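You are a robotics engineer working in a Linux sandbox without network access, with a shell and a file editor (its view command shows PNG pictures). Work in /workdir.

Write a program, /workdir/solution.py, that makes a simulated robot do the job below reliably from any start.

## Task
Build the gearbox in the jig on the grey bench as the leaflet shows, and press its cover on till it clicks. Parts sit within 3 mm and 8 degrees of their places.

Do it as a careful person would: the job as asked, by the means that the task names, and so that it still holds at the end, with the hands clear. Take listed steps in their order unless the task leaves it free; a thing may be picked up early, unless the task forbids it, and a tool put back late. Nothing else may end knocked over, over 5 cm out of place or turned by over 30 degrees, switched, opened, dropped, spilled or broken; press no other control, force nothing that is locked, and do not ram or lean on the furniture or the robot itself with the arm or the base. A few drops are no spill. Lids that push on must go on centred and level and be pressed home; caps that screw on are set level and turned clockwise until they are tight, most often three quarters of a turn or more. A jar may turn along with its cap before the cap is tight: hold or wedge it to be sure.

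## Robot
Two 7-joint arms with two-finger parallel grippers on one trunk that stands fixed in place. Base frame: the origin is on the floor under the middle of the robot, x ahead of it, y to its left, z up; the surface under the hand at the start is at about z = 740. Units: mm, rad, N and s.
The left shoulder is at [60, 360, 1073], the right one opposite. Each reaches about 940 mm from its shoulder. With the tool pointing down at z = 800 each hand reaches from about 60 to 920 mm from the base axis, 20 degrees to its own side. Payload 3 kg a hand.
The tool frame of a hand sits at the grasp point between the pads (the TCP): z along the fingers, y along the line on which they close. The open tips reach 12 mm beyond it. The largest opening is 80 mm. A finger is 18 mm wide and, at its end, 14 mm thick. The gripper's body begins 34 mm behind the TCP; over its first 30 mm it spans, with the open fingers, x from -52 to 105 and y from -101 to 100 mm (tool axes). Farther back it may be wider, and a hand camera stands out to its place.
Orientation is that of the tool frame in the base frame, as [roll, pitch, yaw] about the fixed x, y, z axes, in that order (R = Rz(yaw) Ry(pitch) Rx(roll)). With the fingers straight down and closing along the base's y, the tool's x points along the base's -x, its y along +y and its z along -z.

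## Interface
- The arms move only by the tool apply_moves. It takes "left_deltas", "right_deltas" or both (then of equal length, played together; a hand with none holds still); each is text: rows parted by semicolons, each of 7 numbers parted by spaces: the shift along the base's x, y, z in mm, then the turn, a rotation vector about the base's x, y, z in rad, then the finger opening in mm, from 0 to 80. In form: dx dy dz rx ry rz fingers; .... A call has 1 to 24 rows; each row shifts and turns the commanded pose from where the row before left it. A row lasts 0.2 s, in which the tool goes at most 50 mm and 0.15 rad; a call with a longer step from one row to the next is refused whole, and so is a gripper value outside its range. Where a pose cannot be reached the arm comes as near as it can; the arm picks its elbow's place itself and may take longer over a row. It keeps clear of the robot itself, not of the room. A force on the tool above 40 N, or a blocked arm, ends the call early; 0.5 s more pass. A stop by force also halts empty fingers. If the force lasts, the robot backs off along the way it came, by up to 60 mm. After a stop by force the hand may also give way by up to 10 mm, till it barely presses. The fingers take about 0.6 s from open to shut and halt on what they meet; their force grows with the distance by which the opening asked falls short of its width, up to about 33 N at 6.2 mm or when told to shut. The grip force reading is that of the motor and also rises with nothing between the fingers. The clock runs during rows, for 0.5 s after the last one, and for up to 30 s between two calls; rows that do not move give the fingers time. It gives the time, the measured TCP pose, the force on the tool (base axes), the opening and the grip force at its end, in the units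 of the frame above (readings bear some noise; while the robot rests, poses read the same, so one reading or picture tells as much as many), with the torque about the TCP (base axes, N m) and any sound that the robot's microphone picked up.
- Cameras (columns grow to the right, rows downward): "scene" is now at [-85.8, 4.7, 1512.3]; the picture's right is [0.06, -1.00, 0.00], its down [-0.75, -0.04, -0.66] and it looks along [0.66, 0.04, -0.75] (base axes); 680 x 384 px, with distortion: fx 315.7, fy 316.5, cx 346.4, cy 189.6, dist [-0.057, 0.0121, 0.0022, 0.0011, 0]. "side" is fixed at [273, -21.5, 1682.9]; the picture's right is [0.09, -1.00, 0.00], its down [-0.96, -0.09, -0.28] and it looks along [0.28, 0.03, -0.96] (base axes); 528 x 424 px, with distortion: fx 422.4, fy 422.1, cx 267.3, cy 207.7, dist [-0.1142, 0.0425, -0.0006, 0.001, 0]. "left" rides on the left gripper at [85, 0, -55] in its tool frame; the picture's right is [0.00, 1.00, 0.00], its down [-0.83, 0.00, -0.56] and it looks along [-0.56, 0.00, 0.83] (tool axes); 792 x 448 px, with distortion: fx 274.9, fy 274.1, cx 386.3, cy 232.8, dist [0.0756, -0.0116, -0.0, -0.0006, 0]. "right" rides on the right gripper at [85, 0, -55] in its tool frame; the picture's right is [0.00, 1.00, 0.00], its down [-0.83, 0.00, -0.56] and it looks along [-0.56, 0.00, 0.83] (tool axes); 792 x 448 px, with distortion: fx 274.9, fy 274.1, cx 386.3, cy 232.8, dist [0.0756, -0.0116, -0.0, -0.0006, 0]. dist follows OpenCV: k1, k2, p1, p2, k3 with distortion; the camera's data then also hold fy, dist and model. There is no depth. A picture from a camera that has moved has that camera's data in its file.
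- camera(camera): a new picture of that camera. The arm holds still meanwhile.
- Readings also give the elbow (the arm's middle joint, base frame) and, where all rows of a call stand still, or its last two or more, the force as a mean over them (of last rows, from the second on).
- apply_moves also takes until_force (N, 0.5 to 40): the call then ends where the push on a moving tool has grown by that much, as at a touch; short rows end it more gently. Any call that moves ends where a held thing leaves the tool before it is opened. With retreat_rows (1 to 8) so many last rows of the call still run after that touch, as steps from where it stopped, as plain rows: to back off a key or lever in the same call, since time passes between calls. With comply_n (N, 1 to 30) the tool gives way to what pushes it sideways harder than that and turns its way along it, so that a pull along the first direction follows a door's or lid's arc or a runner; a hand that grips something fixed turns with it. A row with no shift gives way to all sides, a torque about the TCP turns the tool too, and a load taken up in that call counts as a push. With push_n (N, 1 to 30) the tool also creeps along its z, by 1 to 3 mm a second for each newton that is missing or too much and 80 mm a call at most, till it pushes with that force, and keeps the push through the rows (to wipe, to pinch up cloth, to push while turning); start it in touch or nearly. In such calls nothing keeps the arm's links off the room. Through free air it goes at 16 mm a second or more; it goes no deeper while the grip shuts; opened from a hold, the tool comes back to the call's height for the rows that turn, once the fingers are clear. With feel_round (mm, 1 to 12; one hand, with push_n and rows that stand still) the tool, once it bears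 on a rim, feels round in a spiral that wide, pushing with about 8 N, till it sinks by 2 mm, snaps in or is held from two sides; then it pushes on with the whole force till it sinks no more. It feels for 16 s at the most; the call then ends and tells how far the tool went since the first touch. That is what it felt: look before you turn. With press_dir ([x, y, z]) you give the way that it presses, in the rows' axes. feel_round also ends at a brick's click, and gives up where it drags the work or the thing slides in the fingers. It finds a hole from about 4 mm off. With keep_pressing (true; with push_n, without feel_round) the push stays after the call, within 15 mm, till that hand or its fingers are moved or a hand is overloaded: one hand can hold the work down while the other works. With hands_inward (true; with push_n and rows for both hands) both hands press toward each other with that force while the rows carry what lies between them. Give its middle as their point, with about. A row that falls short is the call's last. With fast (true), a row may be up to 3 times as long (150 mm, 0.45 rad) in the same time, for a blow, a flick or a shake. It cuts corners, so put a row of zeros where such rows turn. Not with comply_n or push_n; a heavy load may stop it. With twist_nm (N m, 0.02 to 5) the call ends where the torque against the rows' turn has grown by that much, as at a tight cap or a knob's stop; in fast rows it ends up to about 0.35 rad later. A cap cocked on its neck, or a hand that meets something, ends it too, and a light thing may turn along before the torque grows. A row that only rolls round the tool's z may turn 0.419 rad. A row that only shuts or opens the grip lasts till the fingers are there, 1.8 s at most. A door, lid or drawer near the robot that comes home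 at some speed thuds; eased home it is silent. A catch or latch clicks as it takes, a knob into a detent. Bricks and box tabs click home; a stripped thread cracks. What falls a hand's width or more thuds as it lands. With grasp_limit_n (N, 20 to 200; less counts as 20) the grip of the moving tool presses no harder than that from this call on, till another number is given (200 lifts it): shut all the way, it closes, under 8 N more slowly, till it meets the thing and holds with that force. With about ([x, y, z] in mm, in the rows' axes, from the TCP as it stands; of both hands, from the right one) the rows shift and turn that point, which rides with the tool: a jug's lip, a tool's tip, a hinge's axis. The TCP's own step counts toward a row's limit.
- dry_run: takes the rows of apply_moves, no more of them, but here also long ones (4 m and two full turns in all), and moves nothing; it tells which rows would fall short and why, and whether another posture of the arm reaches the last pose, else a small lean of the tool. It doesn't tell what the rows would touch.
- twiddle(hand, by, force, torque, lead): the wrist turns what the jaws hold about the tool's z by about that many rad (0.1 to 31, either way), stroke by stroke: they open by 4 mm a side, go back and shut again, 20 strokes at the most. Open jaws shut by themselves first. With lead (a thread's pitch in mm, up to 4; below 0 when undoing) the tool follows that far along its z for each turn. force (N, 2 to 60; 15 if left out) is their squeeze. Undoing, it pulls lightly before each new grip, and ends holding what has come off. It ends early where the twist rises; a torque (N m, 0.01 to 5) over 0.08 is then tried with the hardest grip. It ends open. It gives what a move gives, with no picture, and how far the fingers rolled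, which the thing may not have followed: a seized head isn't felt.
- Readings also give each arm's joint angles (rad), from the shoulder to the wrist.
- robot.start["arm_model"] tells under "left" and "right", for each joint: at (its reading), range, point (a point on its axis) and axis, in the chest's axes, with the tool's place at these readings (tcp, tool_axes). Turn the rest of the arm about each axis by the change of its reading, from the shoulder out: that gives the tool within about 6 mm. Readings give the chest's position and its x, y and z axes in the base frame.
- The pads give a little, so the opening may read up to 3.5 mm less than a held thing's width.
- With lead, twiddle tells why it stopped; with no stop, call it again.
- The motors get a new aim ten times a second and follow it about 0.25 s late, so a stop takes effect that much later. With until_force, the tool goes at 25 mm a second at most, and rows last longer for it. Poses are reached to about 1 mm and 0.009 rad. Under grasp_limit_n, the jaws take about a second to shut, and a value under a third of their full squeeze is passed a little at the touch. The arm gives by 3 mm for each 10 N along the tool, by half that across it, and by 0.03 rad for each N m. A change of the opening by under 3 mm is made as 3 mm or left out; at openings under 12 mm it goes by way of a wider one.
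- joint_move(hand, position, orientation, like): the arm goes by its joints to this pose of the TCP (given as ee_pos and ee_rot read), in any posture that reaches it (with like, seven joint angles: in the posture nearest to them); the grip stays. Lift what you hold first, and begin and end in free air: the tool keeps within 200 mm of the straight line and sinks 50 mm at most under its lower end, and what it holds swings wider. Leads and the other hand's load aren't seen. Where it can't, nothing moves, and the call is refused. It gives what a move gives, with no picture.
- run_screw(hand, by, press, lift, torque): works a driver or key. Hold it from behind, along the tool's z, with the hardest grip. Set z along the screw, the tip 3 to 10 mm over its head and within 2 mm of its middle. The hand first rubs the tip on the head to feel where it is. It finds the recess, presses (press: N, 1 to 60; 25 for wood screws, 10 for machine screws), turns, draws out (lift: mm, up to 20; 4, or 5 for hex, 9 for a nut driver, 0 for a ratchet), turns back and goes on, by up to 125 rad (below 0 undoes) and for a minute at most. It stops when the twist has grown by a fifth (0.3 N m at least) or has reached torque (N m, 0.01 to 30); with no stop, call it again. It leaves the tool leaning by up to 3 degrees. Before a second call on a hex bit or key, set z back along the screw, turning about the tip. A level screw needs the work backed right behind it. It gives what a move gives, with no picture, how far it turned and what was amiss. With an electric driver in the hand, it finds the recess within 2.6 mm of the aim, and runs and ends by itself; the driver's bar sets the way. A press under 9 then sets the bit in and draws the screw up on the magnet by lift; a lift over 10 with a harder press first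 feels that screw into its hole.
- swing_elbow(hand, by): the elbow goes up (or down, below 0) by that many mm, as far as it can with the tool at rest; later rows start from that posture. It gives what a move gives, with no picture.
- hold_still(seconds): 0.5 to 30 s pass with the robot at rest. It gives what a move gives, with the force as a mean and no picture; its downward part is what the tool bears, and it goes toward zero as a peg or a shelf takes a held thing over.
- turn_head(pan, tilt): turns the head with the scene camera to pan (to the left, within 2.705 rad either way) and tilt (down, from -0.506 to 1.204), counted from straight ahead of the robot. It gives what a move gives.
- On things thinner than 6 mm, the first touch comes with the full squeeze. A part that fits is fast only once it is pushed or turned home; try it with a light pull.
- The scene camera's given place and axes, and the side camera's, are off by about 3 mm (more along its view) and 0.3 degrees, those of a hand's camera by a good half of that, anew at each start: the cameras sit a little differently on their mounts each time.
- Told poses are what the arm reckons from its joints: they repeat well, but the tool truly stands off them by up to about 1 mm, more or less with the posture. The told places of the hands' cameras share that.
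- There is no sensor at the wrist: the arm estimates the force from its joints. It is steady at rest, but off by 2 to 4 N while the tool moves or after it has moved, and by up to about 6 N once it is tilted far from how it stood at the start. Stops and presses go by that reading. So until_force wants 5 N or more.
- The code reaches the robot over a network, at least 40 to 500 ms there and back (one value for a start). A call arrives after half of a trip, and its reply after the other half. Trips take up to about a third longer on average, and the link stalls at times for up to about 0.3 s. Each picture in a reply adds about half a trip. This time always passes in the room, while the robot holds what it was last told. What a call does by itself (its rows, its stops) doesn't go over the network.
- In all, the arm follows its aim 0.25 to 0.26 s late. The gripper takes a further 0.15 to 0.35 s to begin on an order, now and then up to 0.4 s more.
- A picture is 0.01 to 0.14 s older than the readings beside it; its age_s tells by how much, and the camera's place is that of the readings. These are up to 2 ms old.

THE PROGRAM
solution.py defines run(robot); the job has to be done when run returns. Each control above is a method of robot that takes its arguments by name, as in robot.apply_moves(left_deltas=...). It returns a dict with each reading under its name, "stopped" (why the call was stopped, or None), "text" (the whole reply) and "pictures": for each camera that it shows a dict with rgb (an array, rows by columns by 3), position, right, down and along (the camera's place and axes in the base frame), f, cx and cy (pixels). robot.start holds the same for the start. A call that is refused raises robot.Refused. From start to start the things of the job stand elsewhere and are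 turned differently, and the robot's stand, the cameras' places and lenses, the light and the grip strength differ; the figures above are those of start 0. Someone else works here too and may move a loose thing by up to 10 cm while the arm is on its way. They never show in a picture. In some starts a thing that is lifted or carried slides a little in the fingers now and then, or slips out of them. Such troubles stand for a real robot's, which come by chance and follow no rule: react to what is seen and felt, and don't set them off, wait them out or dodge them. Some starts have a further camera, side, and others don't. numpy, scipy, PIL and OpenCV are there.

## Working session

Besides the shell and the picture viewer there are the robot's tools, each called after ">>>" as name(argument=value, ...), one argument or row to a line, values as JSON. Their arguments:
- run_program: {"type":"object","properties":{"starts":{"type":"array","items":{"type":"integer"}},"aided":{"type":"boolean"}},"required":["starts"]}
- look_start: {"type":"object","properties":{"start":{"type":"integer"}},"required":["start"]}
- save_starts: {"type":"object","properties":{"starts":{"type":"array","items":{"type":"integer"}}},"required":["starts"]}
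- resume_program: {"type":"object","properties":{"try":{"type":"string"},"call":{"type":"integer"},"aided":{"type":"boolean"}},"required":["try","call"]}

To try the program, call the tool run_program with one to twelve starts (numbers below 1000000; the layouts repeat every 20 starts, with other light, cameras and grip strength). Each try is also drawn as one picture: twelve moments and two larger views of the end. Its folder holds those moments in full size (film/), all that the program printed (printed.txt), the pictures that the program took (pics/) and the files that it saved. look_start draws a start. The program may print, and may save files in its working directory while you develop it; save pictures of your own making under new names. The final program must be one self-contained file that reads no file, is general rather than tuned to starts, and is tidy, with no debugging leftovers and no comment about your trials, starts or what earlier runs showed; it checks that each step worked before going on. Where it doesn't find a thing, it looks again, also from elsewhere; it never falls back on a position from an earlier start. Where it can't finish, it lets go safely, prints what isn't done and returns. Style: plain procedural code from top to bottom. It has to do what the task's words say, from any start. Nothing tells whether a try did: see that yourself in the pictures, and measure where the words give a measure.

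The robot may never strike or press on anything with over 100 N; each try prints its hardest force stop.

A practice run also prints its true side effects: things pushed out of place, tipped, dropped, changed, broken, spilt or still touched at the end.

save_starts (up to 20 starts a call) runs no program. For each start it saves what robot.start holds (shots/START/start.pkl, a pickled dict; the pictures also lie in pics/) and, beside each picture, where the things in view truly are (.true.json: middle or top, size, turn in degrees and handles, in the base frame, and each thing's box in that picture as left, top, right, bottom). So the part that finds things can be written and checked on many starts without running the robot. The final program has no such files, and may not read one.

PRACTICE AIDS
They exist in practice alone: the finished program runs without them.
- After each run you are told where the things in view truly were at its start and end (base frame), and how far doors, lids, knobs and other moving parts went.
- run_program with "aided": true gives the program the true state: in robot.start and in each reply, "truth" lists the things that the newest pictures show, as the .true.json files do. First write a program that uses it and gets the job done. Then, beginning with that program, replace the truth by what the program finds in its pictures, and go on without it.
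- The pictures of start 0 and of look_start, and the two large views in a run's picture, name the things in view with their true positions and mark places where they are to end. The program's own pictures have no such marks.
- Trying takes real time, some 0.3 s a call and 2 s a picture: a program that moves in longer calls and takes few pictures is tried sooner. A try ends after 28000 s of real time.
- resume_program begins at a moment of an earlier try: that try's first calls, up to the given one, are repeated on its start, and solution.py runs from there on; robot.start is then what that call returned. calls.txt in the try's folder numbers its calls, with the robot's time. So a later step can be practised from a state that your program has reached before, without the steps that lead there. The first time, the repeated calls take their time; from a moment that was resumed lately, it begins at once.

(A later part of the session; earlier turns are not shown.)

```bash
cd /workdir; ls; ls dev runs; cat dev/core.py
```

```text
dev
pics
runs
shots
solution.py
start0
dev:
bundle.pkl
bundle.py
bundle2.py
core.py
dbg.py
geo.py
lib0.py
mont.py
motion.py
shape.py

runs:
002_start0
003_start19
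004_start19
005_start14
006_start15
007_start15
007_start4
007_start6
008_start14
009_start13
009_start15
009_start4
import cv2
import numpy as np
from scipy.spatial import ConvexHull
from scipy.spatial.transform import Rotation


# ---------------------------------------------------------------- frames

def shift(x=0.0, y=0.0, z=0.0):
    frame = np.eye(4)
    frame[:3, 3] = x, y, z
    return frame


def spin(vector):
    frame = np.eye(4)
    frame[:3, :3] = Rotation.from_rotvec(vector).as_matrix()
    return frame


def turn(axis, degrees):
    return spin(np.radians(degrees) * np.eye(3)["xyz".index(axis)])


def inverse(frame):
    return np.linalg.inv(frame)


def carry(frame, points):
    return np.asarray(points, float) @ frame[:3, :3].T + frame[:3, 3]


def nudged(frame, step):
    """The frame shifted by step[:3] (mm) and turned by step[3:] (rad) in its own axes."""
    return frame @ shift(*step[:3]) @ spin(step[3:])


def difference(frame, other):
    """The step that nudges frame to other."""
    between = inverse(frame) @ other
    return np.r_[between[:3, 3], Rotation.from_matrix(between[:3, :3]).as_rotvec()]


def unit(vectors):
    return vectors / np.maximum(np.linalg.norm(vectors, axis=-1, keepdims=True), 1e-9)


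def heading(vector):
    return np.degrees(np.arctan2(vector[1], vector[0]))


# ---------------------------------------------------------------- shapes

def solid(colour, corners):
    """A convex piece of a model. Pieces without a colour only hide what is behind them."""
    planes = np.unique(ConvexHull(corners).equations.round(6), axis=0)
    return {"colour": colour, "corners": corners, "planes": planes}


def block(colour, xs, ys, zs):
    return solid(colour, np.array([[x, y, z] for x in xs for y in ys for z in zs], float))


def rod(colour, axis, ends, radius, flat=99.0, sides=20):
    angles = (np.arange(sides) + 0.5) * 2 * np.pi / sides
    corners = np.array([[end, radius * np.cos(a), np.clip(radius * np.sin(a), -flat, flat)]
                        for end in ends for a in angles])
    return solid(colour, corners if axis == "x" else corners[:, [1, 0, 2]])


def gear(colour, *wheels):
    return [rod(colour, "y", ends, radius) for ends, radius in wheels] + [rod("steel", "y", (-10, 10), 0.75, sides=8)]


def placed(model, frame):
    """The model's pieces, moved by frame."""
    back = inverse(frame)
    return [{"colour": piece["colour"], "corners": carry(frame, piece["corners"]), "planes": piece["planes"] @ back}
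            for piece in model]


def both_sides(colour, xs, ys, zs):
    return [block(colour, xs, side * np.array(ys), zs) for side in (1, -1)]


MODELS = {
    "motor": [rod("blue", "x", (-14.9, -10.7), 10, 7.5, 32), rod("steel", "x", (-10.7, 9.7), 10, 7.5, 32),
              rod("steel", "x", (12, 16), 2.6, sides=12)],
    "crown gear": gear("yellow", ((4.0, 6.2), 6.9), ((-5.3, 4.0), 3.2)),
    "spur gear": gear("blue", ((-4.7, -2.4), 4.9), ((-7.5, -4.7), 2.4)),
    "cam gear": gear("green", ((-7.6, -5.1), 5.85), ((-5.1, -1.5), 3.1), ((-1.5, 4.6), 4.0)),
    "plunger": [rod("white", "x", (-15, 0), 3.8), block("white", (0, 4), (-3.4, 3.4), (-3.7, 3.5)),
                block("white", (4, 12.6), (-3.25, 3.25), (-3.7, -0.2)),
                block("white", (12.6, 15), (-3.25, 3.25), (-3.7, 2.7))],
    "lever": [rod("black", "y", (-3.2, 3.2), 3.65), block("black", (-8.5, 18.6), (-1.75, 1.75), (-1.75, 1.75)),
              block("black", (14.3, 18.6), (-1.75, 1.75), (0, 7.9)),
              block("black", (-1.8, 1.8), (-1.75, 1.75), (-9.4, 0))],
    "cover": [block("orange", (-54.8, 17.4), (-12, 12), (0, 9)), block("orange", (17.4, 54.8), (-9.4, 9.4), (0, 9))],
}

# The housing's frame lies in the middle of its rim: x toward the narrow end, z up.
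HOUSING = (both_sides("orange", (-54.8, 17.4), (10.8, 12), (-12, 0))
           + both_sides("orange", (17.4, 54.8), (8.1, 9.4), (-12, 0))
           + both_sides("orange", (-54.8, -53.6), (5, 12), (-12, 0))
           + both_sides("orange", (53.6, 54.8), (4.7, 9.4), (-12, 0))
           + both_sides("orange", (16.1, 17.4), (6.5, 12), (-12, 0))
           + [block("orange", (-54.7, 54.7), (-9.3, 9.3), (-12, -4.5))])
JIG = [block("", (-66, 66), (-24, 24), (-12, -4))]


# ---------------------------------------------------------------- cameras

DOWN = turn("y", 180)
TIP = 12.0
MOUNT = shift(85, 0, -55) @ turn("y", -34.2) @ turn("z", 90)

# Straight edges of a finger's black pad as its hand's camera sees them; y counts from the pad's face.
PAD_EDGES = [((8.9, 8.0, 10.13), (8.9, 2.0, 10.13)), ((-7.22, 0.06, 11.65), (-8.78, 0.33, 10.11)),
             ((-8.76, -0.09, 2.65), (-8.85, 0.04, -3.35)), ((-8.76, 1.25, -4.73), (-8.23, 6.75, -5.15)),
             ((-5.87, 7.92, -5.25), (4.62, 7.89, -5.31)), ((8.87, 9.34, -2.03), (8.75, 9.36, 8.06))]


def project(view, points):
    local = carry(view["from_world"], points)
    depth = np.maximum(local[..., 2], 1.0)
    x, y = local[..., 0] / depth, local[..., 1] / depth
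    k1, k2, p1, p2, k3 = view["dist"]
    r2 = np.minimum(x * x + y * y, 4.0)
    k = 1 + r2 * (k1 + r2 * (k2 + r2 * k3))
    return np.stack([view["f"] * (x * k + 2 * p1 * x * y + p2 * (r2 + 2 * x * x)) + view["cx"],
                     view["fy"] * (y * k + p1 * (r2 + 2 * y * y) + 2 * p2 * x * y) + view["cy"]], -1)


def in_picture(view, pixels, margin=3):
    rows, columns = view["rgb"].shape[:2]
    return np.all((pixels >= margin) & (pixels < [columns - margin, rows - margin]), axis=-1)


def sample(image, pixels):
    pixels = pixels.astype(np.float32)
    return cv2.remap(image, pixels[..., 0], pixels[..., 1], cv2.INTER_CUBIC)


def fingers(gap):
    return (both_sides("", (-9.3, 9.3), (gap / 2 - 0.2, gap / 2 + 14), (-5.5, 12.2))
            + both_sides("", (-11, 11), (gap / 2 + 4, gap / 2 + 28), (-34, -5.5)))


def make_view(picture, camera, blockers=()):
    view = {key: picture[key] for key in ("rgb", "f", "fy", "cx", "cy", "dist")}
    view.update(camera=camera, from_world=inverse(camera), blockers=list(blockers), maps={})
    return view


COLOUR_WEIGHTS = {"blue": (-1, 0, 1), "green": (-0.5, 1, -0.5), "yellow": (0.5, 0.5, -1), "orange": (1, -1, 0),
                  "black": (-1 / 3, -1 / 3, -1 / 3), "white": (0, 0, 1), "steel": (1 / 3, 1 / 3, 1 / 3)}


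def colour_map(view, colour):
    """A picture that is brighter on things of this colour than around them."""
    if colour not in view["maps"]:
        view["maps"][colour] = view["rgb"].astype(np.float32) @ np.array(COLOUR_WEIGHTS[colour], np.float32)
    return view["maps"][colour]


def find_edges(image, pixels, normals, reach, sign=1):
    """Where the image drops most along each normal (sign 0: changes most): offsets in pixels, and the drops."""
    steps = np.arange(-reach - 1.5, reach + 1.6, 0.5)
    line = pixels[:, None] + steps[None, :, None] * normals[:, None]
    across = normals[:, None, ::-1] * [-1, 1]
    profile = sum(sample(image, line + k * across) for k in (-1, 0, 1)) / 3
    drop = (profile[:, :-4] + profile[:, 1:-3] - profile[:, 3:-1] - profile[:, 4:]) / 2
    drop = sign * drop if sign else np.abs(drop)
    steps = steps[2:-2]
    best = np.argmax((drop * np.exp(-0.5 * (steps / (1.2 * reach)) ** 2))[:, 1:-1], axis=1) + 1
    before, peak, after = (drop[np.arange(len(pixels)), best + k] for k in (-1, 0, 1))
    fine = np.clip(0.5 * (before - after) / np.minimum(before - 2 * peak + after, -1e-6), -1, 1)
    return steps[best] + 0.5 * fine, peak


def first_hits(pieces, origin, rays):
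    """The index of the piece that each ray meets first, or -1."""
    nearest, which = np.full(len(rays), np.inf), np.full(len(rays), -1)
    for index, piece in enumerate(pieces):
        planes = piece["planes"]
        slope = rays @ planes[:, :3].T
        reach = -(planes[:, :3] @ origin + planes[:, 3]) / np.where(np.abs(slope) < 1e-12, 1e-12, slope)
        enter = np.where(slope < 0, reach, -np.inf).max(axis=1)
        hit = (enter < np.where(slope >= 0, reach, np.inf).min(axis=1)) & (enter > 0) & (enter < nearest)
        nearest[hit], which[hit] = enter[hit], index
    return which


def outline(model, frame, view, around, spacing):
    """Points along the model's visible outline: places, normals in the picture, colours inside and outside."""
    pieces = placed(model, frame) + view["blockers"] + list(around)
    eye = view["camera"][:3, 3]
    starts, ends, owners = [], [], []
    for index, piece in enumerate(pieces[:len(model)]):
        if piece["colour"]:
            ring = cv2.convexHull(project(view, piece["corners"]).astype(np.float32), returnPoints=False).ravel()
            starts.append(piece["corners"][ring])
            ends.append(piece["corners"][np.roll(ring, -1)])
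            owners += [index] * len(ring)
    starts, ends, owners = np.vstack(starts), np.vstack(ends), np.array(owners)
    lengths = np.linalg.norm(ends - starts, axis=1)
    marks = np.arange(spacing / 2, lengths.sum(), spacing)
    edge = np.searchsorted(np.cumsum(lengths), marks)
    along = unit(ends - starts)[edge]
    points = ends[edge] - along * (np.cumsum(lengths)[edge] - marks)[:, None]
    owners = owners[edge]
    middles = np.array([piece["corners"].mean(axis=0) for piece in pieces[:len(model)]])
    outward = unit(np.cross(along, points - eye))
    outward *= np.sign(np.sum(outward * (points - middles[owners]), axis=1))[:, None]
    inside, beside, beyond = first_hits(
        pieces, eye, np.vstack([points + step * outward - eye for step in (-0.05, 0.1, 0.6)])).reshape(3, -1)
    colours = np.array([piece["colour"] for piece in pieces] + [""])
    pixels = project(view, points)
    keep = ((inside == owners) & (colours[beside] != colours[owners]) & (colours[beside] == colours[beyond])
            & in_picture(view, pixels))
    normals = unit(project(view, points + 0.01 * along) - pixels)[:, ::-1] * [-1, 1]
    normals *= np.sign(np.sum(normals * (project(view, points + 0.01 * outward) - pixels), axis=1))[:, None]
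    return points[keep], normals[keep], colours[owners][keep], colours[beside][keep]


def edge_misfits(model, frame, view, around, reach, spacing):
    """For each outline point: how far off its edge is seen (px), how sure that is, and how a nudge moves it."""
    points, normals, inner, outer = outline(model, frame, view, around, spacing)
    pixels = project(view, points)
    misfits, weights = np.zeros(len(points)), np.zeros(len(points))
    for colour, other in set(zip(inner, outer)):
        chosen = (inner == colour) & (outer == other)
        if colour != "steel":
            image, sign, trust = colour_map(view, colour), 1, 1.0
        elif other == "blue":
            image, sign, trust = colour_map(view, other), -1, 1.0
        else:
            image, sign, trust = colour_map(view, colour), 0, 0.5
        misfits[chosen], drops = find_edges(image, pixels[chosen], normals[chosen], reach, sign)
        weights[chosen] = trust * np.clip((drops - 5) / 12, 0, 1)
    local = carry(inverse(frame), points)
    slopes = np.stack([np.sum(normals * (project(view, carry(nudged(frame, step), local)) - pixels), axis=1) / 1e-3
                       for step in 1e-3 * np.eye(6)], axis=1)
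    return misfits, weights, slopes, inner != "steel"


def fit(model, guess, views, leeway, reaches=(6, 4, 2.5, 2, 2), around=(), spacing=0.6, start=None):
    """Lays the model's outline on the edges in the views.

    leeway: how far the frame may differ from the guess along (mm) and about (degrees) its own axes.
    Returns the frame and the share of the outline that lies on edges.
    """
    stiffness = np.diag(1 / (np.array(leeway, float) * np.r_[1, 1, 1, np.radians([1, 1, 1])]) ** 2)
    frame, share = guess if start is None else start, 0.0
    for reach in reaches:
        misfits, weights, slopes, coloured = map(np.concatenate, zip(*[
            edge_misfits(model, frame, view, around, reach, spacing) for view in views]))
        if coloured.sum() < 8:
            return frame, 0.0
        drift, step = difference(guess, frame), np.zeros(6)
        for width in (reach, reach / 2, reach / 4):
            trust = weights / (1 + ((misfits - slopes @ step) / width) ** 2)
            step = np.linalg.solve(slopes.T * trust @ slopes + stiffness, slopes.T * trust @ misfits - stiffness @ drift)
        frame = nudged(frame, step)
        share = np.mean((weights * (np.abs(misfits - slopes @ step) < 1.0))[coloured])
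    return frame, share


def pad_misfits(picture, mount, gap, reach):
    """How far the pads' edges are seen off their expected places, how sure that is, and how a nudge moves them."""
    view = make_view(picture, mount)
    starts, ends = (np.array(PAD_EDGES)[:, k] + [0, gap / 2, 0] for k in (0, 1))
    points = np.vstack(np.linspace(starts, ends, 7))
    along = np.tile(ends - starts, (7, 1))
    points, along = np.vstack([points, points * [1, -1, 1]]), np.vstack([-along, along * [1, -1, 1]])
    pixels = project(view, points)
    normals = unit(project(view, points + 0.001 * along) - pixels)[:, ::-1] * [1, -1]
    misfits, drops = find_edges(colour_map(view, "black"), pixels, normals, reach)
    slopes = np.stack([np.sum(normals * (project(make_view(picture, nudged(mount, step)), points) - pixels), axis=1)
                       for step in 1e-3 * np.eye(6)], axis=1) / 1e-3
    return misfits, np.clip((drops - 5) / 15, 0, 1), slopes


def fit_mount(shots):
    """The camera's true place on the hand, from pictures of the fingers at known openings, and how well it fits."""
    stiffness = np.diag(0.1 / np.r_[2, 2, 5, np.radians([0.3, 0.3, 0.3])] ** 2)
    results = []
    for depth in (0, -5, 5):
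        mount = MOUNT @ shift(z=depth)
        for reach in (10, 7, 4, 2, 2):
            misfits, weights, slopes = map(np.concatenate, zip(*[
                pad_misfits(picture, mount, gap, reach) for picture, gap in shots]))
            drift, step = difference(MOUNT, mount), np.zeros(6)
            for width in (reach, reach / 2, reach / 5):
                trust = weights / (1 + ((misfits - slopes @ step) / width) ** 2)
                step = np.linalg.solve(slopes.T * trust @ slopes + stiffness,
                                       slopes.T * trust @ misfits - stiffness @ drift)
            mount = nudged(mount, step)
        results.append((mount, np.mean(weights * (np.abs(misfits) < 0.6))))
    return max(results, key=lambda result: result[1])
```

```bash
cd /workdir; cat dev/motion.py dev/dbg.py dev/geo.py dev/mont.py dev/shape.py; cat solution.py | tail -60
```

```text
# ---------------------------------------------------------------- moving

state = {}


def tool(hand):
    frame = shift(*state["readings"][hand + "_ee_pos"])
    frame[:3, :3] = Rotation.from_euler("xyz", state["readings"][hand + "_ee_rot"]).as_matrix()
    return frame


def opening(hand):
    return state["readings"][hand + "_finger_gap"]


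def rows_to(start, end, gap, pace):
    travel = end[:3, 3] - start[:3, 3]
    twist = Rotation.from_matrix(end[:3, :3] @ start[:3, :3].T).as_rotvec()
    count = int(max(1, np.ceil(np.linalg.norm(travel) / pace), np.ceil(np.linalg.norm(twist) / 0.14)))
    return [[*travel / count, *twist / count, gap]] * count


def as_text(rows):
    return "; ".join(" ".join("%.5f" % value for value in row) for row in rows)


def play(hand, rows, **options):
    for first in range(0, len(rows), 24):
        state["readings"] = state["robot"].apply_moves(**{hand + "_deltas": as_text(rows[first:first + 24])}, **options)
        if state["readings"]["stopped"]:
            return False
    return True


def go(hand, *frames, pace=45.0, **options):
    rows, start, gap = [], tool(hand), state["gap"][hand]
    for frame in frames:
        rows += rows_to(start, frame, gap, pace)
        start = frame
    return play(hand, rows + [[0] * 6 + [gap]], **options)


def settle(hand, frame, within=0.15):
    for _ in range(4):
        error = difference(tool(hand), frame)
        if np.abs(error[:3]).max() <= within and np.abs(error[3:]).max() < 0.004:
            break
        go(hand, frame)


def grip(hand, gap):
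    state["gap"][hand] = gap
    play(hand, [[0] * 6 + [gap]] * 2)
    return opening(hand)


def take_picture(hand):
    return state["robot"].camera(camera=hand)["pictures"][hand]


def look(hand):
    return make_view(take_picture(hand), tool(hand) @ state["mount"][hand], placed(fingers(opening(hand)), tool(hand)))


def upright(x, y, z, yaw=0.0):
    return shift(x, y, z) @ turn("z", yaw) @ DOWN


def calibrate(hand):
    shots = []
    for gap in (80, 25):
        grip(hand, gap)
        shots.append((take_picture(hand), opening(hand)))
    state["mount"][hand], share = fit_mount(shots)
    return share


def begin(robot):
    state.clear()
    state.update(robot=robot, readings=robot.start, gap={"left": 80.0, "right": 80.0}, mount={})


np.set_printoptions(precision=2, suppress=True, linewidth=170)
def truth(name):
    for r in (state['readings'], state['robot'].start):
        for t in r.get('truth', []):
            if name in t['name'] and 'game' not in t['name']: return t
def dd(a, b):
    d = difference(a, b); d[3:] *= 57.3; return d
def force(h): return np.array(state['readings'][h + '_wrist_force'])
import numpy as np, cv2, json
def load(f):
    c=json.load(open(f[:-4]+'.json')); c['rgb']=cv2.imread(f)[:,:,::-1].copy()
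    for k in ('position','right','down','along','dist'): c[k]=np.array(c[k],float)
    return c
def proj(c,P):
    d=np.asarray(P,float)-c['position']
    z=d@c['along']; x=d@c['right']/z; y=d@c['down']/z
    k1,k2,p1,p2,k3=c['dist']; r2=x*x+y*y; k=1+k1*r2+k2*r2**2+k3*r2**3
    xd=x*k+2*p1*x*y+p2*(r2+2*x*x); yd=y*k+p1*(r2+2*y*y)+2*p2*x*y
    u=c['f']*xd+c['cx']; v=c['fy']*yd+c['cy']
    bad=(z<=1)|(r2>4)
    return np.stack([np.where(bad,-99,u),np.where(bad,-99,v)],-1)
def rect(c,o,eu,ev,w,h,s):
    U,V=np.meshgrid((np.arange(int(w*s))+.5)/s-w/2,(np.arange(int(h*s))+.5)/s-h/2)
    P=np.asarray(o,float)+U[...,None]*np.asarray(eu,float)+V[...,None]*np.asarray(ev,float)
    uv=proj(c,P).astype(np.float32)
    return cv2.remap(c['rgb'],uv[...,0],uv[...,1],cv2.INTER_CUBIC)
def look(c,target,w,h,s):
    """Virtual view centred on target, s px/mm at the target's distance, world-up upward."""
    t=np.asarray(target,float); d=t-c['position']; d/=np.linalg.norm(d)
    r=np.cross(d,[0,0,1.]); r/=np.linalg.norm(r); dn=np.cross(d,r)
    return rect(c,t,r,dn,w,h,s),r,dn
def sheet(ims,cols,out,labels=None):
    ims=[np.ascontiguousarray(i[:,:,::-1]) for i in ims]
    if labels:
        for i,l in zip(ims,labels): cv2.putText(i,str(l),(3,14),0,0.45,(0,255,255),1)
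    while len(ims)%cols: ims.append(ims[0]*0)
    cv2.imwrite(out,np.vstack([np.hstack(ims[i:i+cols]) for i in range(0,len(ims),cols)]))
def gam(im,g): return (255*(im/255.)**g).astype(np.uint8)
import sys, cv2, numpy as np
# usage: mont.py out cols scale [rot] files...
out=sys.argv[1]; cols=int(sys.argv[2]); sc=float(sys.argv[3]); fs=sys.argv[4:]
rot=False; crop=None
while fs[0]=='rot' or fs[0].startswith('crop='):
    if fs[0]=='rot': rot=True
    else: crop=[int(v) for v in fs[0][5:].split(',')]
    fs=fs[1:]
ims=[]
for f in fs:
    im=cv2.imread(f)
    if crop: im=im[crop[1]:crop[3],crop[0]:crop[2]]
    if rot: im=im[::-1,::-1]
    im=cv2.resize(im,None,fx=sc,fy=sc,interpolation=cv2.INTER_CUBIC if sc>=1 else cv2.INTER_AREA)
    cv2.putText(im,f.split('/')[-1][:-4],(3,14),0,0.45,(0,255,255),1)
    ims.append(im)
while len(ims)%cols: ims.append(ims[0]*0)
cv2.imwrite(out,np.vstack([np.hstack(ims[i:i+cols]) for i in range(0,len(ims),cols)]))
import sys; sys.path.insert(0,'/workdir/dev')
import numpy as np, cv2, pickle, glob
from scipy.spatial import ConvexHull
from scipy.spatial.transform import Rotation as Rot
from scipy.optimize import least_squares
import geo
from bundle import AX,P0,pj,search
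np.set_printoptions(precision=2,suppress=True,linewidth=160)
def box(x0,x1,y0,y1,z0,z1): return np.array([[x,y,z] for x in (x0,x1) for y in (y0,y1) for z in (z0,z1)],float)
def rod(ax,a0,a1,r,c=(0,0,0),n=24,flat=99):
    a=(np.arange(n)+.5)*2*np.pi/n; P=np.array([[e,r*np.cos(t),np.clip(r*np.sin(t),-flat,flat)] for e in (a0,a1) for t in a])
    return (P if ax=='x' else P[:,[1,0,2]])+c
def maps(rgb):
    im=rgb.astype(np.float32); R,G,B=im[...,0],im[...,1],im[...,2]; L=im.mean(2)
    return dict(blue=B-R,green=G-(R+B)/2,yellow=(R+G)/2-B,orange=R-G,black=-L,white=B,steel=L)
def mkview(f,m):
    c=geo.load(f); A=np.array([c['right'],c['down'],c['along']]); u,s,vt=np.linalg.svd(A); A=u@vt
    c['at']=c['position']+m[:3]@A; c['axes']=Rot.from_rotvec(m[3:6]/100).as_matrix().T@A
    c['maps']=maps(c['rgb']); c['position']=c['at']; c['right'],c['down'],c['along']=c['axes']; return c
def project(v,P): return pj(v,(P-v['at'])@v['axes'].T)
def hits(eqs,o,D):
    best=np.full(len(D),np.inf); who=np.full(len(D),-1)
    for k,E in enumerate(eqs):
        den=D@E[:,:3].T; num=-(E[:,:3]@o+E[:,3]); t=num/np.where(np.abs(den)<1e-12,1e-12,den)
        a=np.where(den<0,t,-np.inf).max(1); b=np.where(den>=0,t,np.inf).min(1)
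        h=(a<b)&(a<best); best[h]=a[h]; who[h]=k
    return who
def contour(model,R,t,v,sp=.6):
    o=(v['at']-t)@R; eqs=[ConvexHull(V).equations for _,V in model]; out=[]
    for k,(col,V) in enumerate(model):
        idx=cv2.convexHull(project(v,V@R.T+t).astype(np.float32),returnPoints=False).ravel()
        for i,j in zip(idx,np.roll(idx,-1)):
            L=np.linalg.norm(V[i]-V[j]); n=max(1,int(L/sp))
            n3=np.cross(V[j]-V[i],V[i]-o); n3/=np.linalg.norm(n3); n3*=np.sign(n3@(V[i]-V.mean(0)))
            for f in (np.arange(n)+.5)/n: out.append([k,i,j,f,*(V[i]*(1-f)+V[j]*f),*n3])
    out=np.array(out); P,N=out[:,4:7],out[:,7:]; k=out[:,0].astype(int)
    cols=np.array([c for c,_ in model]+['']); ins=hits(eqs,o,P-.05*N-o); o1=hits(eqs,o,P+.1*N-o); o2=hits(eqs,o,P+.6*N-o)
    ok=(ins==k)&(cols[o1]!=cols[k])&(cols[o1]==cols[o2])
    return out[ok],cols[k][ok],cols[o1][ok]
def pts(model,S):
    off=np.cumsum([0]+[len(V) for _,V in model]); A=np.vstack([V for _,V in model]); k=off[S[:,0].astype(int)]
    return A[k+S[:,1].astype(int)]*(1-S[:,3:4])+A[k+S[:,2].astype(int)]*S[:,3:4]
def fit(mk,d0,R0,t0,views,sd=1.0,reaches=(8,5,3,2,2,2),sv=.3,sr=10):
    n=len(d0); x=np.r_[d0,np.zeros(6+3*len(views))]; x0=x.copy(); sig=np.r_[np.ones(n)*sd,[5]*3,np.ones(3)*sr,[sv]*3*len(views)]
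    def st(x,i): return Rot.from_rotvec(np.radians(x[n+3:n+6])).as_matrix()@R0,t0+x[n:n+3]+x[n+6+3*i:n+9+3*i]
    for it,reach in enumerate(reaches):
        M=[]; model=mk(*x[:n]); sg=sig.copy()
        if it<2: sg[:n]=.02
        for i,v in enumerate(views):
            R,t=st(x,i); S,ci,co=contour(model,R,t,v); uv=project(v,S[:,4:7]@R.T+t); nn=project(v,(S[:,4:7]+.01*S[:,7:])@R.T+t)-uv
            e=project(v,(S[:,4:7]+.01*np.cross(S[:,7:],S[:,4:7]-(v['at']-t)@R)/100)@R.T+t)-uv; e/=np.linalg.norm(e,axis=1)[:,None]; nn-=e*(nn*e).sum(1)[:,None]; nn/=np.linalg.norm(nn,axis=1)[:,None]
            s=np.zeros(len(S)); g=s.copy()
            for a,b in set(zip(ci,co)):
                m=(ci==a)&(co==b)
                if a=='steel' and b=='':
                    s1,g1=search(v['maps'][a],uv[m],nn[m],reach); s2,g2=search(-v['maps'][a],uv[m],nn[m],reach); s[m]=np.where(g1>g2,s1,s2); g[m]=np.maximum(g1,g2)
                else: s[m],g[m]=search(v['maps'][a] if a!='steel' else -v['maps'][b],uv[m],nn[m],reach)
            ok=(g>8)&(uv[:,1]>4)&(uv[:,1]<440)&(uv[:,0]>4)&(uv[:,0]<786)
            M.append((S[ok],(uv+nn*s[:,None])[ok],nn[ok]))
        def res(x):
            model=mk(*x[:n]); r=[]
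            for i,(v,(S,q,nn)) in enumerate(zip(views,M)):
                R,t=st(x,i); r.append(((project(v,pts(model,S)@R.T+t)-q)*nn).sum(1))
            r=np.concatenate(r); c=max(.5,reach/3)
            return np.r_[np.sign(r)*c*np.sqrt(np.log1p((r/c)**2))/1.0,(x-x0)/sg]
        x=least_squares(res,x,max_nfev=8).x
    R,t=Rot.from_rotvec(np.radians(x[n+3:n+6])).as_matrix()@R0,t0+x[n:n+3]
    print('dims',x[:n],'t',t,'rpy',Rot.from_matrix(R).as_euler('xyz',degrees=True),'res',np.median(np.abs(res(x)[:-len(x)])).round(2))
    ims=[]
    for i,v in enumerate(views):
        R,t=st(x,i); S,_,_=contour(mk(*x[:n]),R,t,v,.3); W=S[:,4:7]@R.T+t; ext=np.abs(S[:,4:7]).max()*2.3; s=260/ext
        im,r,dn=geo.look(v,t,ext,ext,s); im=geo.gam(cv2.resize(im,(260,260)),.7); d=t-v['at']; Q=W-v['at']; Q=Q*(d@d)/(Q@d)[:,None]-d
        for a,b in zip(Q@r*s+129.5,Q@dn*s+129.5):
            if 0<=a<259 and 0<=b<259: im[int(round(b)),int(round(a))]=(255,0,255)
        ims.append(im)
    return x[:n],ims
def E(r,p,y): return Rot.from_euler('xyz',[r,p,y],degrees=True).as_matrix()
if __name__=='__main__':
    m15=np.array([-1.21,-0.23,-2.74,-0.06,-0.31,0.06])
    fs=sorted(glob.glob('runs/006_start15/pics/0*_right.png'))[1:]
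    W=lambda idx:[mkview(fs[i],m15) for i in idx]
    out=[]
    gear=lambda col,*p:[('steel',rod('y',-10,10,.75,n=12))]+[(col,rod('y',a,b,r)) for a,b,r in p]
    out+=fit(lambda a,b,c,r1,r2:gear('blue',(a,b,r1),(b,c,r2)),[-7.7,-4.8,-2.2,2.3,4.7],E(0,0,-90),np.array([575,197,760.]),W((8,13,14)))[1]
    out+=fit(lambda a,b,c,d,r1,r2,r3:gear('green',(a,b,r1),(b,c,r2),(c,d,r3)),[-7.9,-4.7,-1.5,4.8,5.6,3,3.9],E(0,0,-90),np.array([575,113,760.]),W((9,15,16)))[1]
    out+=fit(lambda a,b,c,r1,r2:gear('yellow',(a,b,r1),(b,c,r2)),[-6,4,6.7,3.1,6.6],E(26,0,37),np.array([649,150,745.]),W((10,11,12)))[1]
    out+=fit(lambda a,b,c,d,e,r,fl,r2:[('blue',rod('x',a,b,r,flat=fl,n=36)),('steel',rod('x',b,c,r,flat=fl,n=36)),('steel',rod('x',d,e,r2))],[-15.5,-11.5,9.5,11.5,16,10,7.5,2.4],E(0,0,33),np.array([518,-28,747.5]),W((6,7,21,22,23,31)),sd=np.array([1,1,1,1,.01,1,1,1]))[1]
    out+=fit(lambda r,a,b,c,w,w2,zb,zt,zm,zh:[('white',rod('x',-15,a,r)),('white',box(a,b,-w,w,zb,zt)),('white',box(b,c,-w2,w2,zb,zm)),('white',box(c,15,-w2,w2,zb,zh))],[3.6,0,4,12,3.8,3,-3.6,3.6,0,3.6],E(0,0,90),np.array([575,-160,757.]),W((4,5,20,24,30)))[1]
    fs=sorted(glob.glob('runs/005_start14/pics/0*_right.png'))[1:10]
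    def lever(hx,r,hw,w,z0,z1,x0,x1,xh,zh,l0,l1,zl): return [('black',rod('y',-hw,hw,r,(hx,0,0))),('black',box(x0,x1,-w,w,z0,z1)),('black',box(xh,x1,-w,w,z0,zh)),('black',box(l0,l1,-w,w,zl,0))]
    out+=fit(lever,[0,3.3,3,1.7,-1.7,1.7,-8.5,18.5,15,7.5,-1.7,1.7,-9],E(0,25,118),np.array([515,-244,748.5]),[mkview(f,np.zeros(6)) for f in fs],sd=np.r_[.01,[1]*12],sv=1,reaches=(10,8,5,3,2,2))[1]
    geo.sheet(out,6,'/tmp/a.png')

def take_picture(hand):
    return state["robot"].camera(camera=hand)["pictures"][hand]


def look(hand):
    return make_view(take_picture(hand), tool(hand) @ state["mount"][hand], placed(fingers(opening(hand)), tool(hand)))


def upright(x, y, z, yaw=0.0):
    return shift(x, y, z) @ turn("z", yaw) @ DOWN


def calibrate(hand):
    shots = []
    for gap in (80, 25):
        grip(hand, gap)
        shots.append((take_picture(hand), opening(hand)))
    state["mount"][hand], share = fit_mount(shots)
    return share


def begin(robot):
    state.clear()
    state.update(robot=robot, readings=robot.start, gap={"left": 80.0, "right": 80.0}, mount={})


np.set_printoptions(precision=2, suppress=True, linewidth=170)
def truth(name):
    for r in (state['readings'], state['robot'].start):
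        for t in r.get('truth', []):
            if name in t['name'] and 'game' not in t['name']: return t
def dd(a, b):
    d = difference(a, b); d[3:] *= 57.3; return d
def force(h): return np.array(state['readings'][h + '_wrist_force'])

def run(robot):
    import pickle
    begin(robot)
    H = truth('housing')['centre']
    log = []
    go('right', upright(400, -500, 1000))
    for h, sg in (('left', 1), ('right', -1)):
        go(h, upright(420, 0, 850)); calibrate(h); grip(h, 80)
        V = []
        for dx, dy, z in ((0, -55, 790), (0, 0, 790), (0, 55, 790), (60, 40, 790), (60, -40, 790), (0, 0, 830)):
            go(h, upright(H[0] + dx, H[1] + dy, z)); state['readings'] = robot.hold_still(seconds=.5); v = look(h); V.append(v)
        grip(h, 25)
        go(h, upright(H[0], H[1] + 30, 776))
        go(h, upright(H[0], H[1] + 30, 768), until_force=5)
        z = tool(h)[2, 3]; print(h, 'touch', z, force(h), state['readings']['stopped'])
        log.append((h, H, V, z))
        go(h, upright(H[0], H[1] + 30, 790))
        if h == 'left' and H[0] == 615 and H[1] == -20 and robot.start['left_ee_pos'][0] > 600:
            p0 = tool(h)[:3, 3]; q0 = np.array(state['readings'][h + '_joint angles']); c = 0
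            for d in [.2] * 10 + [-.2] * 10:
                play(h, [[0, d, 0, 0, 0, 0, 25], [0] * 6 + [25]]); c += d
                print(round(c, 1), tool(h)[:3, 3] - p0, ((np.array(state['readings'][h + '_joint angles']) - q0) * 1000).round().astype(int))
        go(h, upright(420, 0, 900), upright(400, sg * 500, 1000))
    pickle.dump(log, open('hs.pkl', 'wb'))
```

View /workdir/start0/pics/000_scene.png

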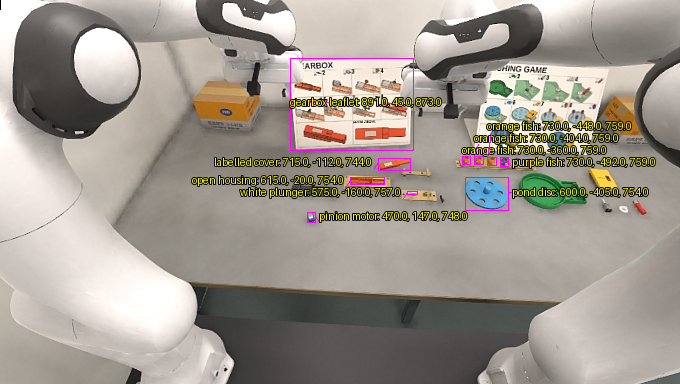

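```bash
cd /workdir; ls runs/006_start15/pics | tr '\n' ' '; ls runs/002_start0/pics | tr '\n' ' '; ls runs/003_start19/pics | tr '\n' ' ';  ls runs/004_start19/pics | tr '\n' ' '; cat shots/0/pics/*scene.true.json | head -c 3000; ls shots/0 shots/0/pics
```

```text
000_left.json 000_left.png 000_right.json 000_right.png 000_scene.json 000_scene.png 000_side.json 000_side.png 005_right.json 005_right.png 007_right.json 007_right.png 009_right.json 009_right.png 011_right.json 011_right.png 014_right.json 014_right.png 016_right.json 016_right.png 018_right.json 018_right.png 021_right.json 021_right.png 023_right.json 023_right.png 025_right.json 025_right.png 028_right.json 028_right.png 030_right.json 030_right.png 032_right.json 032_right.png 035_right.json 035_right.png 037_right.json 037_right.png 039_right.json 039_right.png 041_right.json 041_right.png 044_right.json 044_right.png 046_right.json 046_right.png 048_right.json 048_right.png 050_right.json 050_right.png 053_right.json 053_right.png 055_right.json 055_right.png 057_right.json 057_right.png 060_right.json 060_right.png 062_right.json 062_right.png 064_right.json 064_right.png 070_right.json 070_right.png 072_right.json 072_right.png 074_right.json 074_right.png 077_right.json 077_right.png 079_right.json 079_right.png 000_left.json 000_left.png 000_right.json 000_right.png 000_scene.json 000_scene.png 000_side.json 000_side.png 003_left.json 003_left.png 006_left.json 006_left.png 008_left.json 008_left.png 010_left.json 010_left.png 013_left.json 013_left.png 015_left.json 015_left.png 018_left.json 018_left.png 020_left.json 020_left.png 022_left.json 022_left.png 023_left.json 023_left.png 000_left.json 000_left.png 000_right.json 000_right.png 000_scene.json 000_scene.png 000_side.json 000_side.png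 005_right.json 005_right.png 007_right.json 007_right.png 009_right.json 009_right.png 012_right.json 012_right.png 014_right.json 014_right.png 016_right.json 016_right.png 019_right.json 019_right.png 021_right.json 021_right.png 000_left.json 000_left.png 000_right.json 000_right.png 000_scene.json 000_scene.png 000_side.json 000_side.png 006_right.json 006_right.png 008_right.json 008_right.png 011_right.json 011_right.png 013_right.json 013_right.png 015_right.json 015_right.png 018_right.json 018_right.png 020_right.json 020_right.png 022_right.json 022_right.png 027_right.json 027_right.png 030_right.json 030_right.png 032_right.json 032_right.png 036_right.json 036_right.png 038_right.json 038_right.png 040_right.json 040_right.png 043_right.json 043_right.png 045_right.json 045_right.png {"time_s": 0.0, "things": [{"name": "pinion motor", "centre": [470.0, 147.0, 748.0], "size": [32.0, 20.0, 15.0], "yaw": 16.0, "tilt": 0, "foot_top_z": [740.0, 755.0], "box": [307, 212, 315, 222]}, {"name": "yellow crown gear", "centre": [730.0, 86.0, 745.0], "size": [13.0, 20.0, 13.0], "yaw": -7.0, "tilt": 22, "foot_top_z": [735.0, 755.0]}, {"name": "blue spur gear", "centre": [575.0, 197.0, 760.0], "size": [9.0, 20.0, 9.0], "yaw": -90.0, "tilt": 0, "foot_top_z": [755.0, 765.0]}, {"name": "green cam gear", "centre": [575.0, 113.0, 760.0], "size": [11.0, 20.0, 11.0], "yaw": -90.0, "tilt": 0, "foot_top_z": [754.0, 766.0]}, {"name": "white plunger", "centre": [575.0, -160.0, 757.0], "size": [30.0, 8.0, 7.0], "yaw": 90.0, "tilt": 0, "foot_top_z": [753.0, 760.0], "box": [407, 191, 417, 194]}, {"name": "black lever", "centre": [560.0, -256.0, 747.0], "size": [27.0, 6.0, 17.0], "yaw": 8.0, "tilt": 25, "foot_top_z": [733.0, 760.0]}, {"name": "labelled cover", "centre": [715.0, -112.0,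 744.0], "size": [110.0, 24.0, 9.0], "yaw": -69.0, "tilt": 0, "foot_top_z": [740.0, 749.0], "box": [378, 158, 410, 170]}, {"name": "open housing", "centre": [615.0, -20.0, 754.0], "size": [110.0, 24.0, 12.0], "yaw": -90.0, "tilt": 0, "foot_top_z": [748.0, 760.0], "box": [350, 177, 384, 184]}, {"name": "orange fish", "centre": [730.0, -360.0, 759.0], "size": [24.0, 24.0, 31.0], "yaw": -140.0, "tilt": 0, "foot_top_z": [744.0, 775.0], "box": [462, 156, 470, 164]}, {"name": "pond disc", "centre": [600.0, -405.0, 754.0], "size": [130.0, 132.0, 28.0], "yaw": -90.0, "tilt": 0, "foot_top_z": [740.0, 768.0], "box": [465, 177, 508, 210]}, {"name": "orange fish", "centre": [730.0, -404.0, 759.0], "size": [24.0, 24.0, 31.0], "yaw": -90.0, "tilt": 0, "foot_top_z": [744.0, 775.0], "box": [474, 156, 483, 164]}, {"name": "gearbox leaflet", "centre": [891.0, 45.0, 873.0], "size": [420.0, 193.0, 265.0], "yaw": -83.0, "tilt": 0, "foot_top_z": [740.0, 1005.0], "box": [290, 58, 413, 150]}, {"name": "orange fish", "centre": [730.0, -448.0, 759.0], "size": [24.0, 24.0, 31.0], "yaw": -40.0, "tilt": 0, "foot_top_z": [744.0, 775.0], "box": [487, 157, 496, 165]}, {"name": "purple fish", "centre": [730.0, -492.0, 759.0], "size": [24.0, 24.0, 31.0], "yaw": -115.0, "tilt": 0, "foot_top_z": [744.0, 775.0], "box": [500, 157, 508, 166]}]}shots/0:
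pics
start.pkl

shots/0/pics:
000_left.json
000_left.png
000_left.true.json
000_right.json
000_right.png
000_right.true.json
000_scene.json
000_scene.png
000_scene.true.json
000_side.json
000_side.png
000_side.true.json
```

```bash
cd /workdir; python dev/mont.py /tmp/a.png 3 0.6 rot runs/002_start0/pics/0[0-2][1-9]_left.png runs/002_start0/pics/0[12]0_left.png runs/003_start19/pics/0[0-2][1-9]_right.png; ls pics; ls /tmp/*.png
```

```text
/tmp/a.png
/tmp/b.png
```

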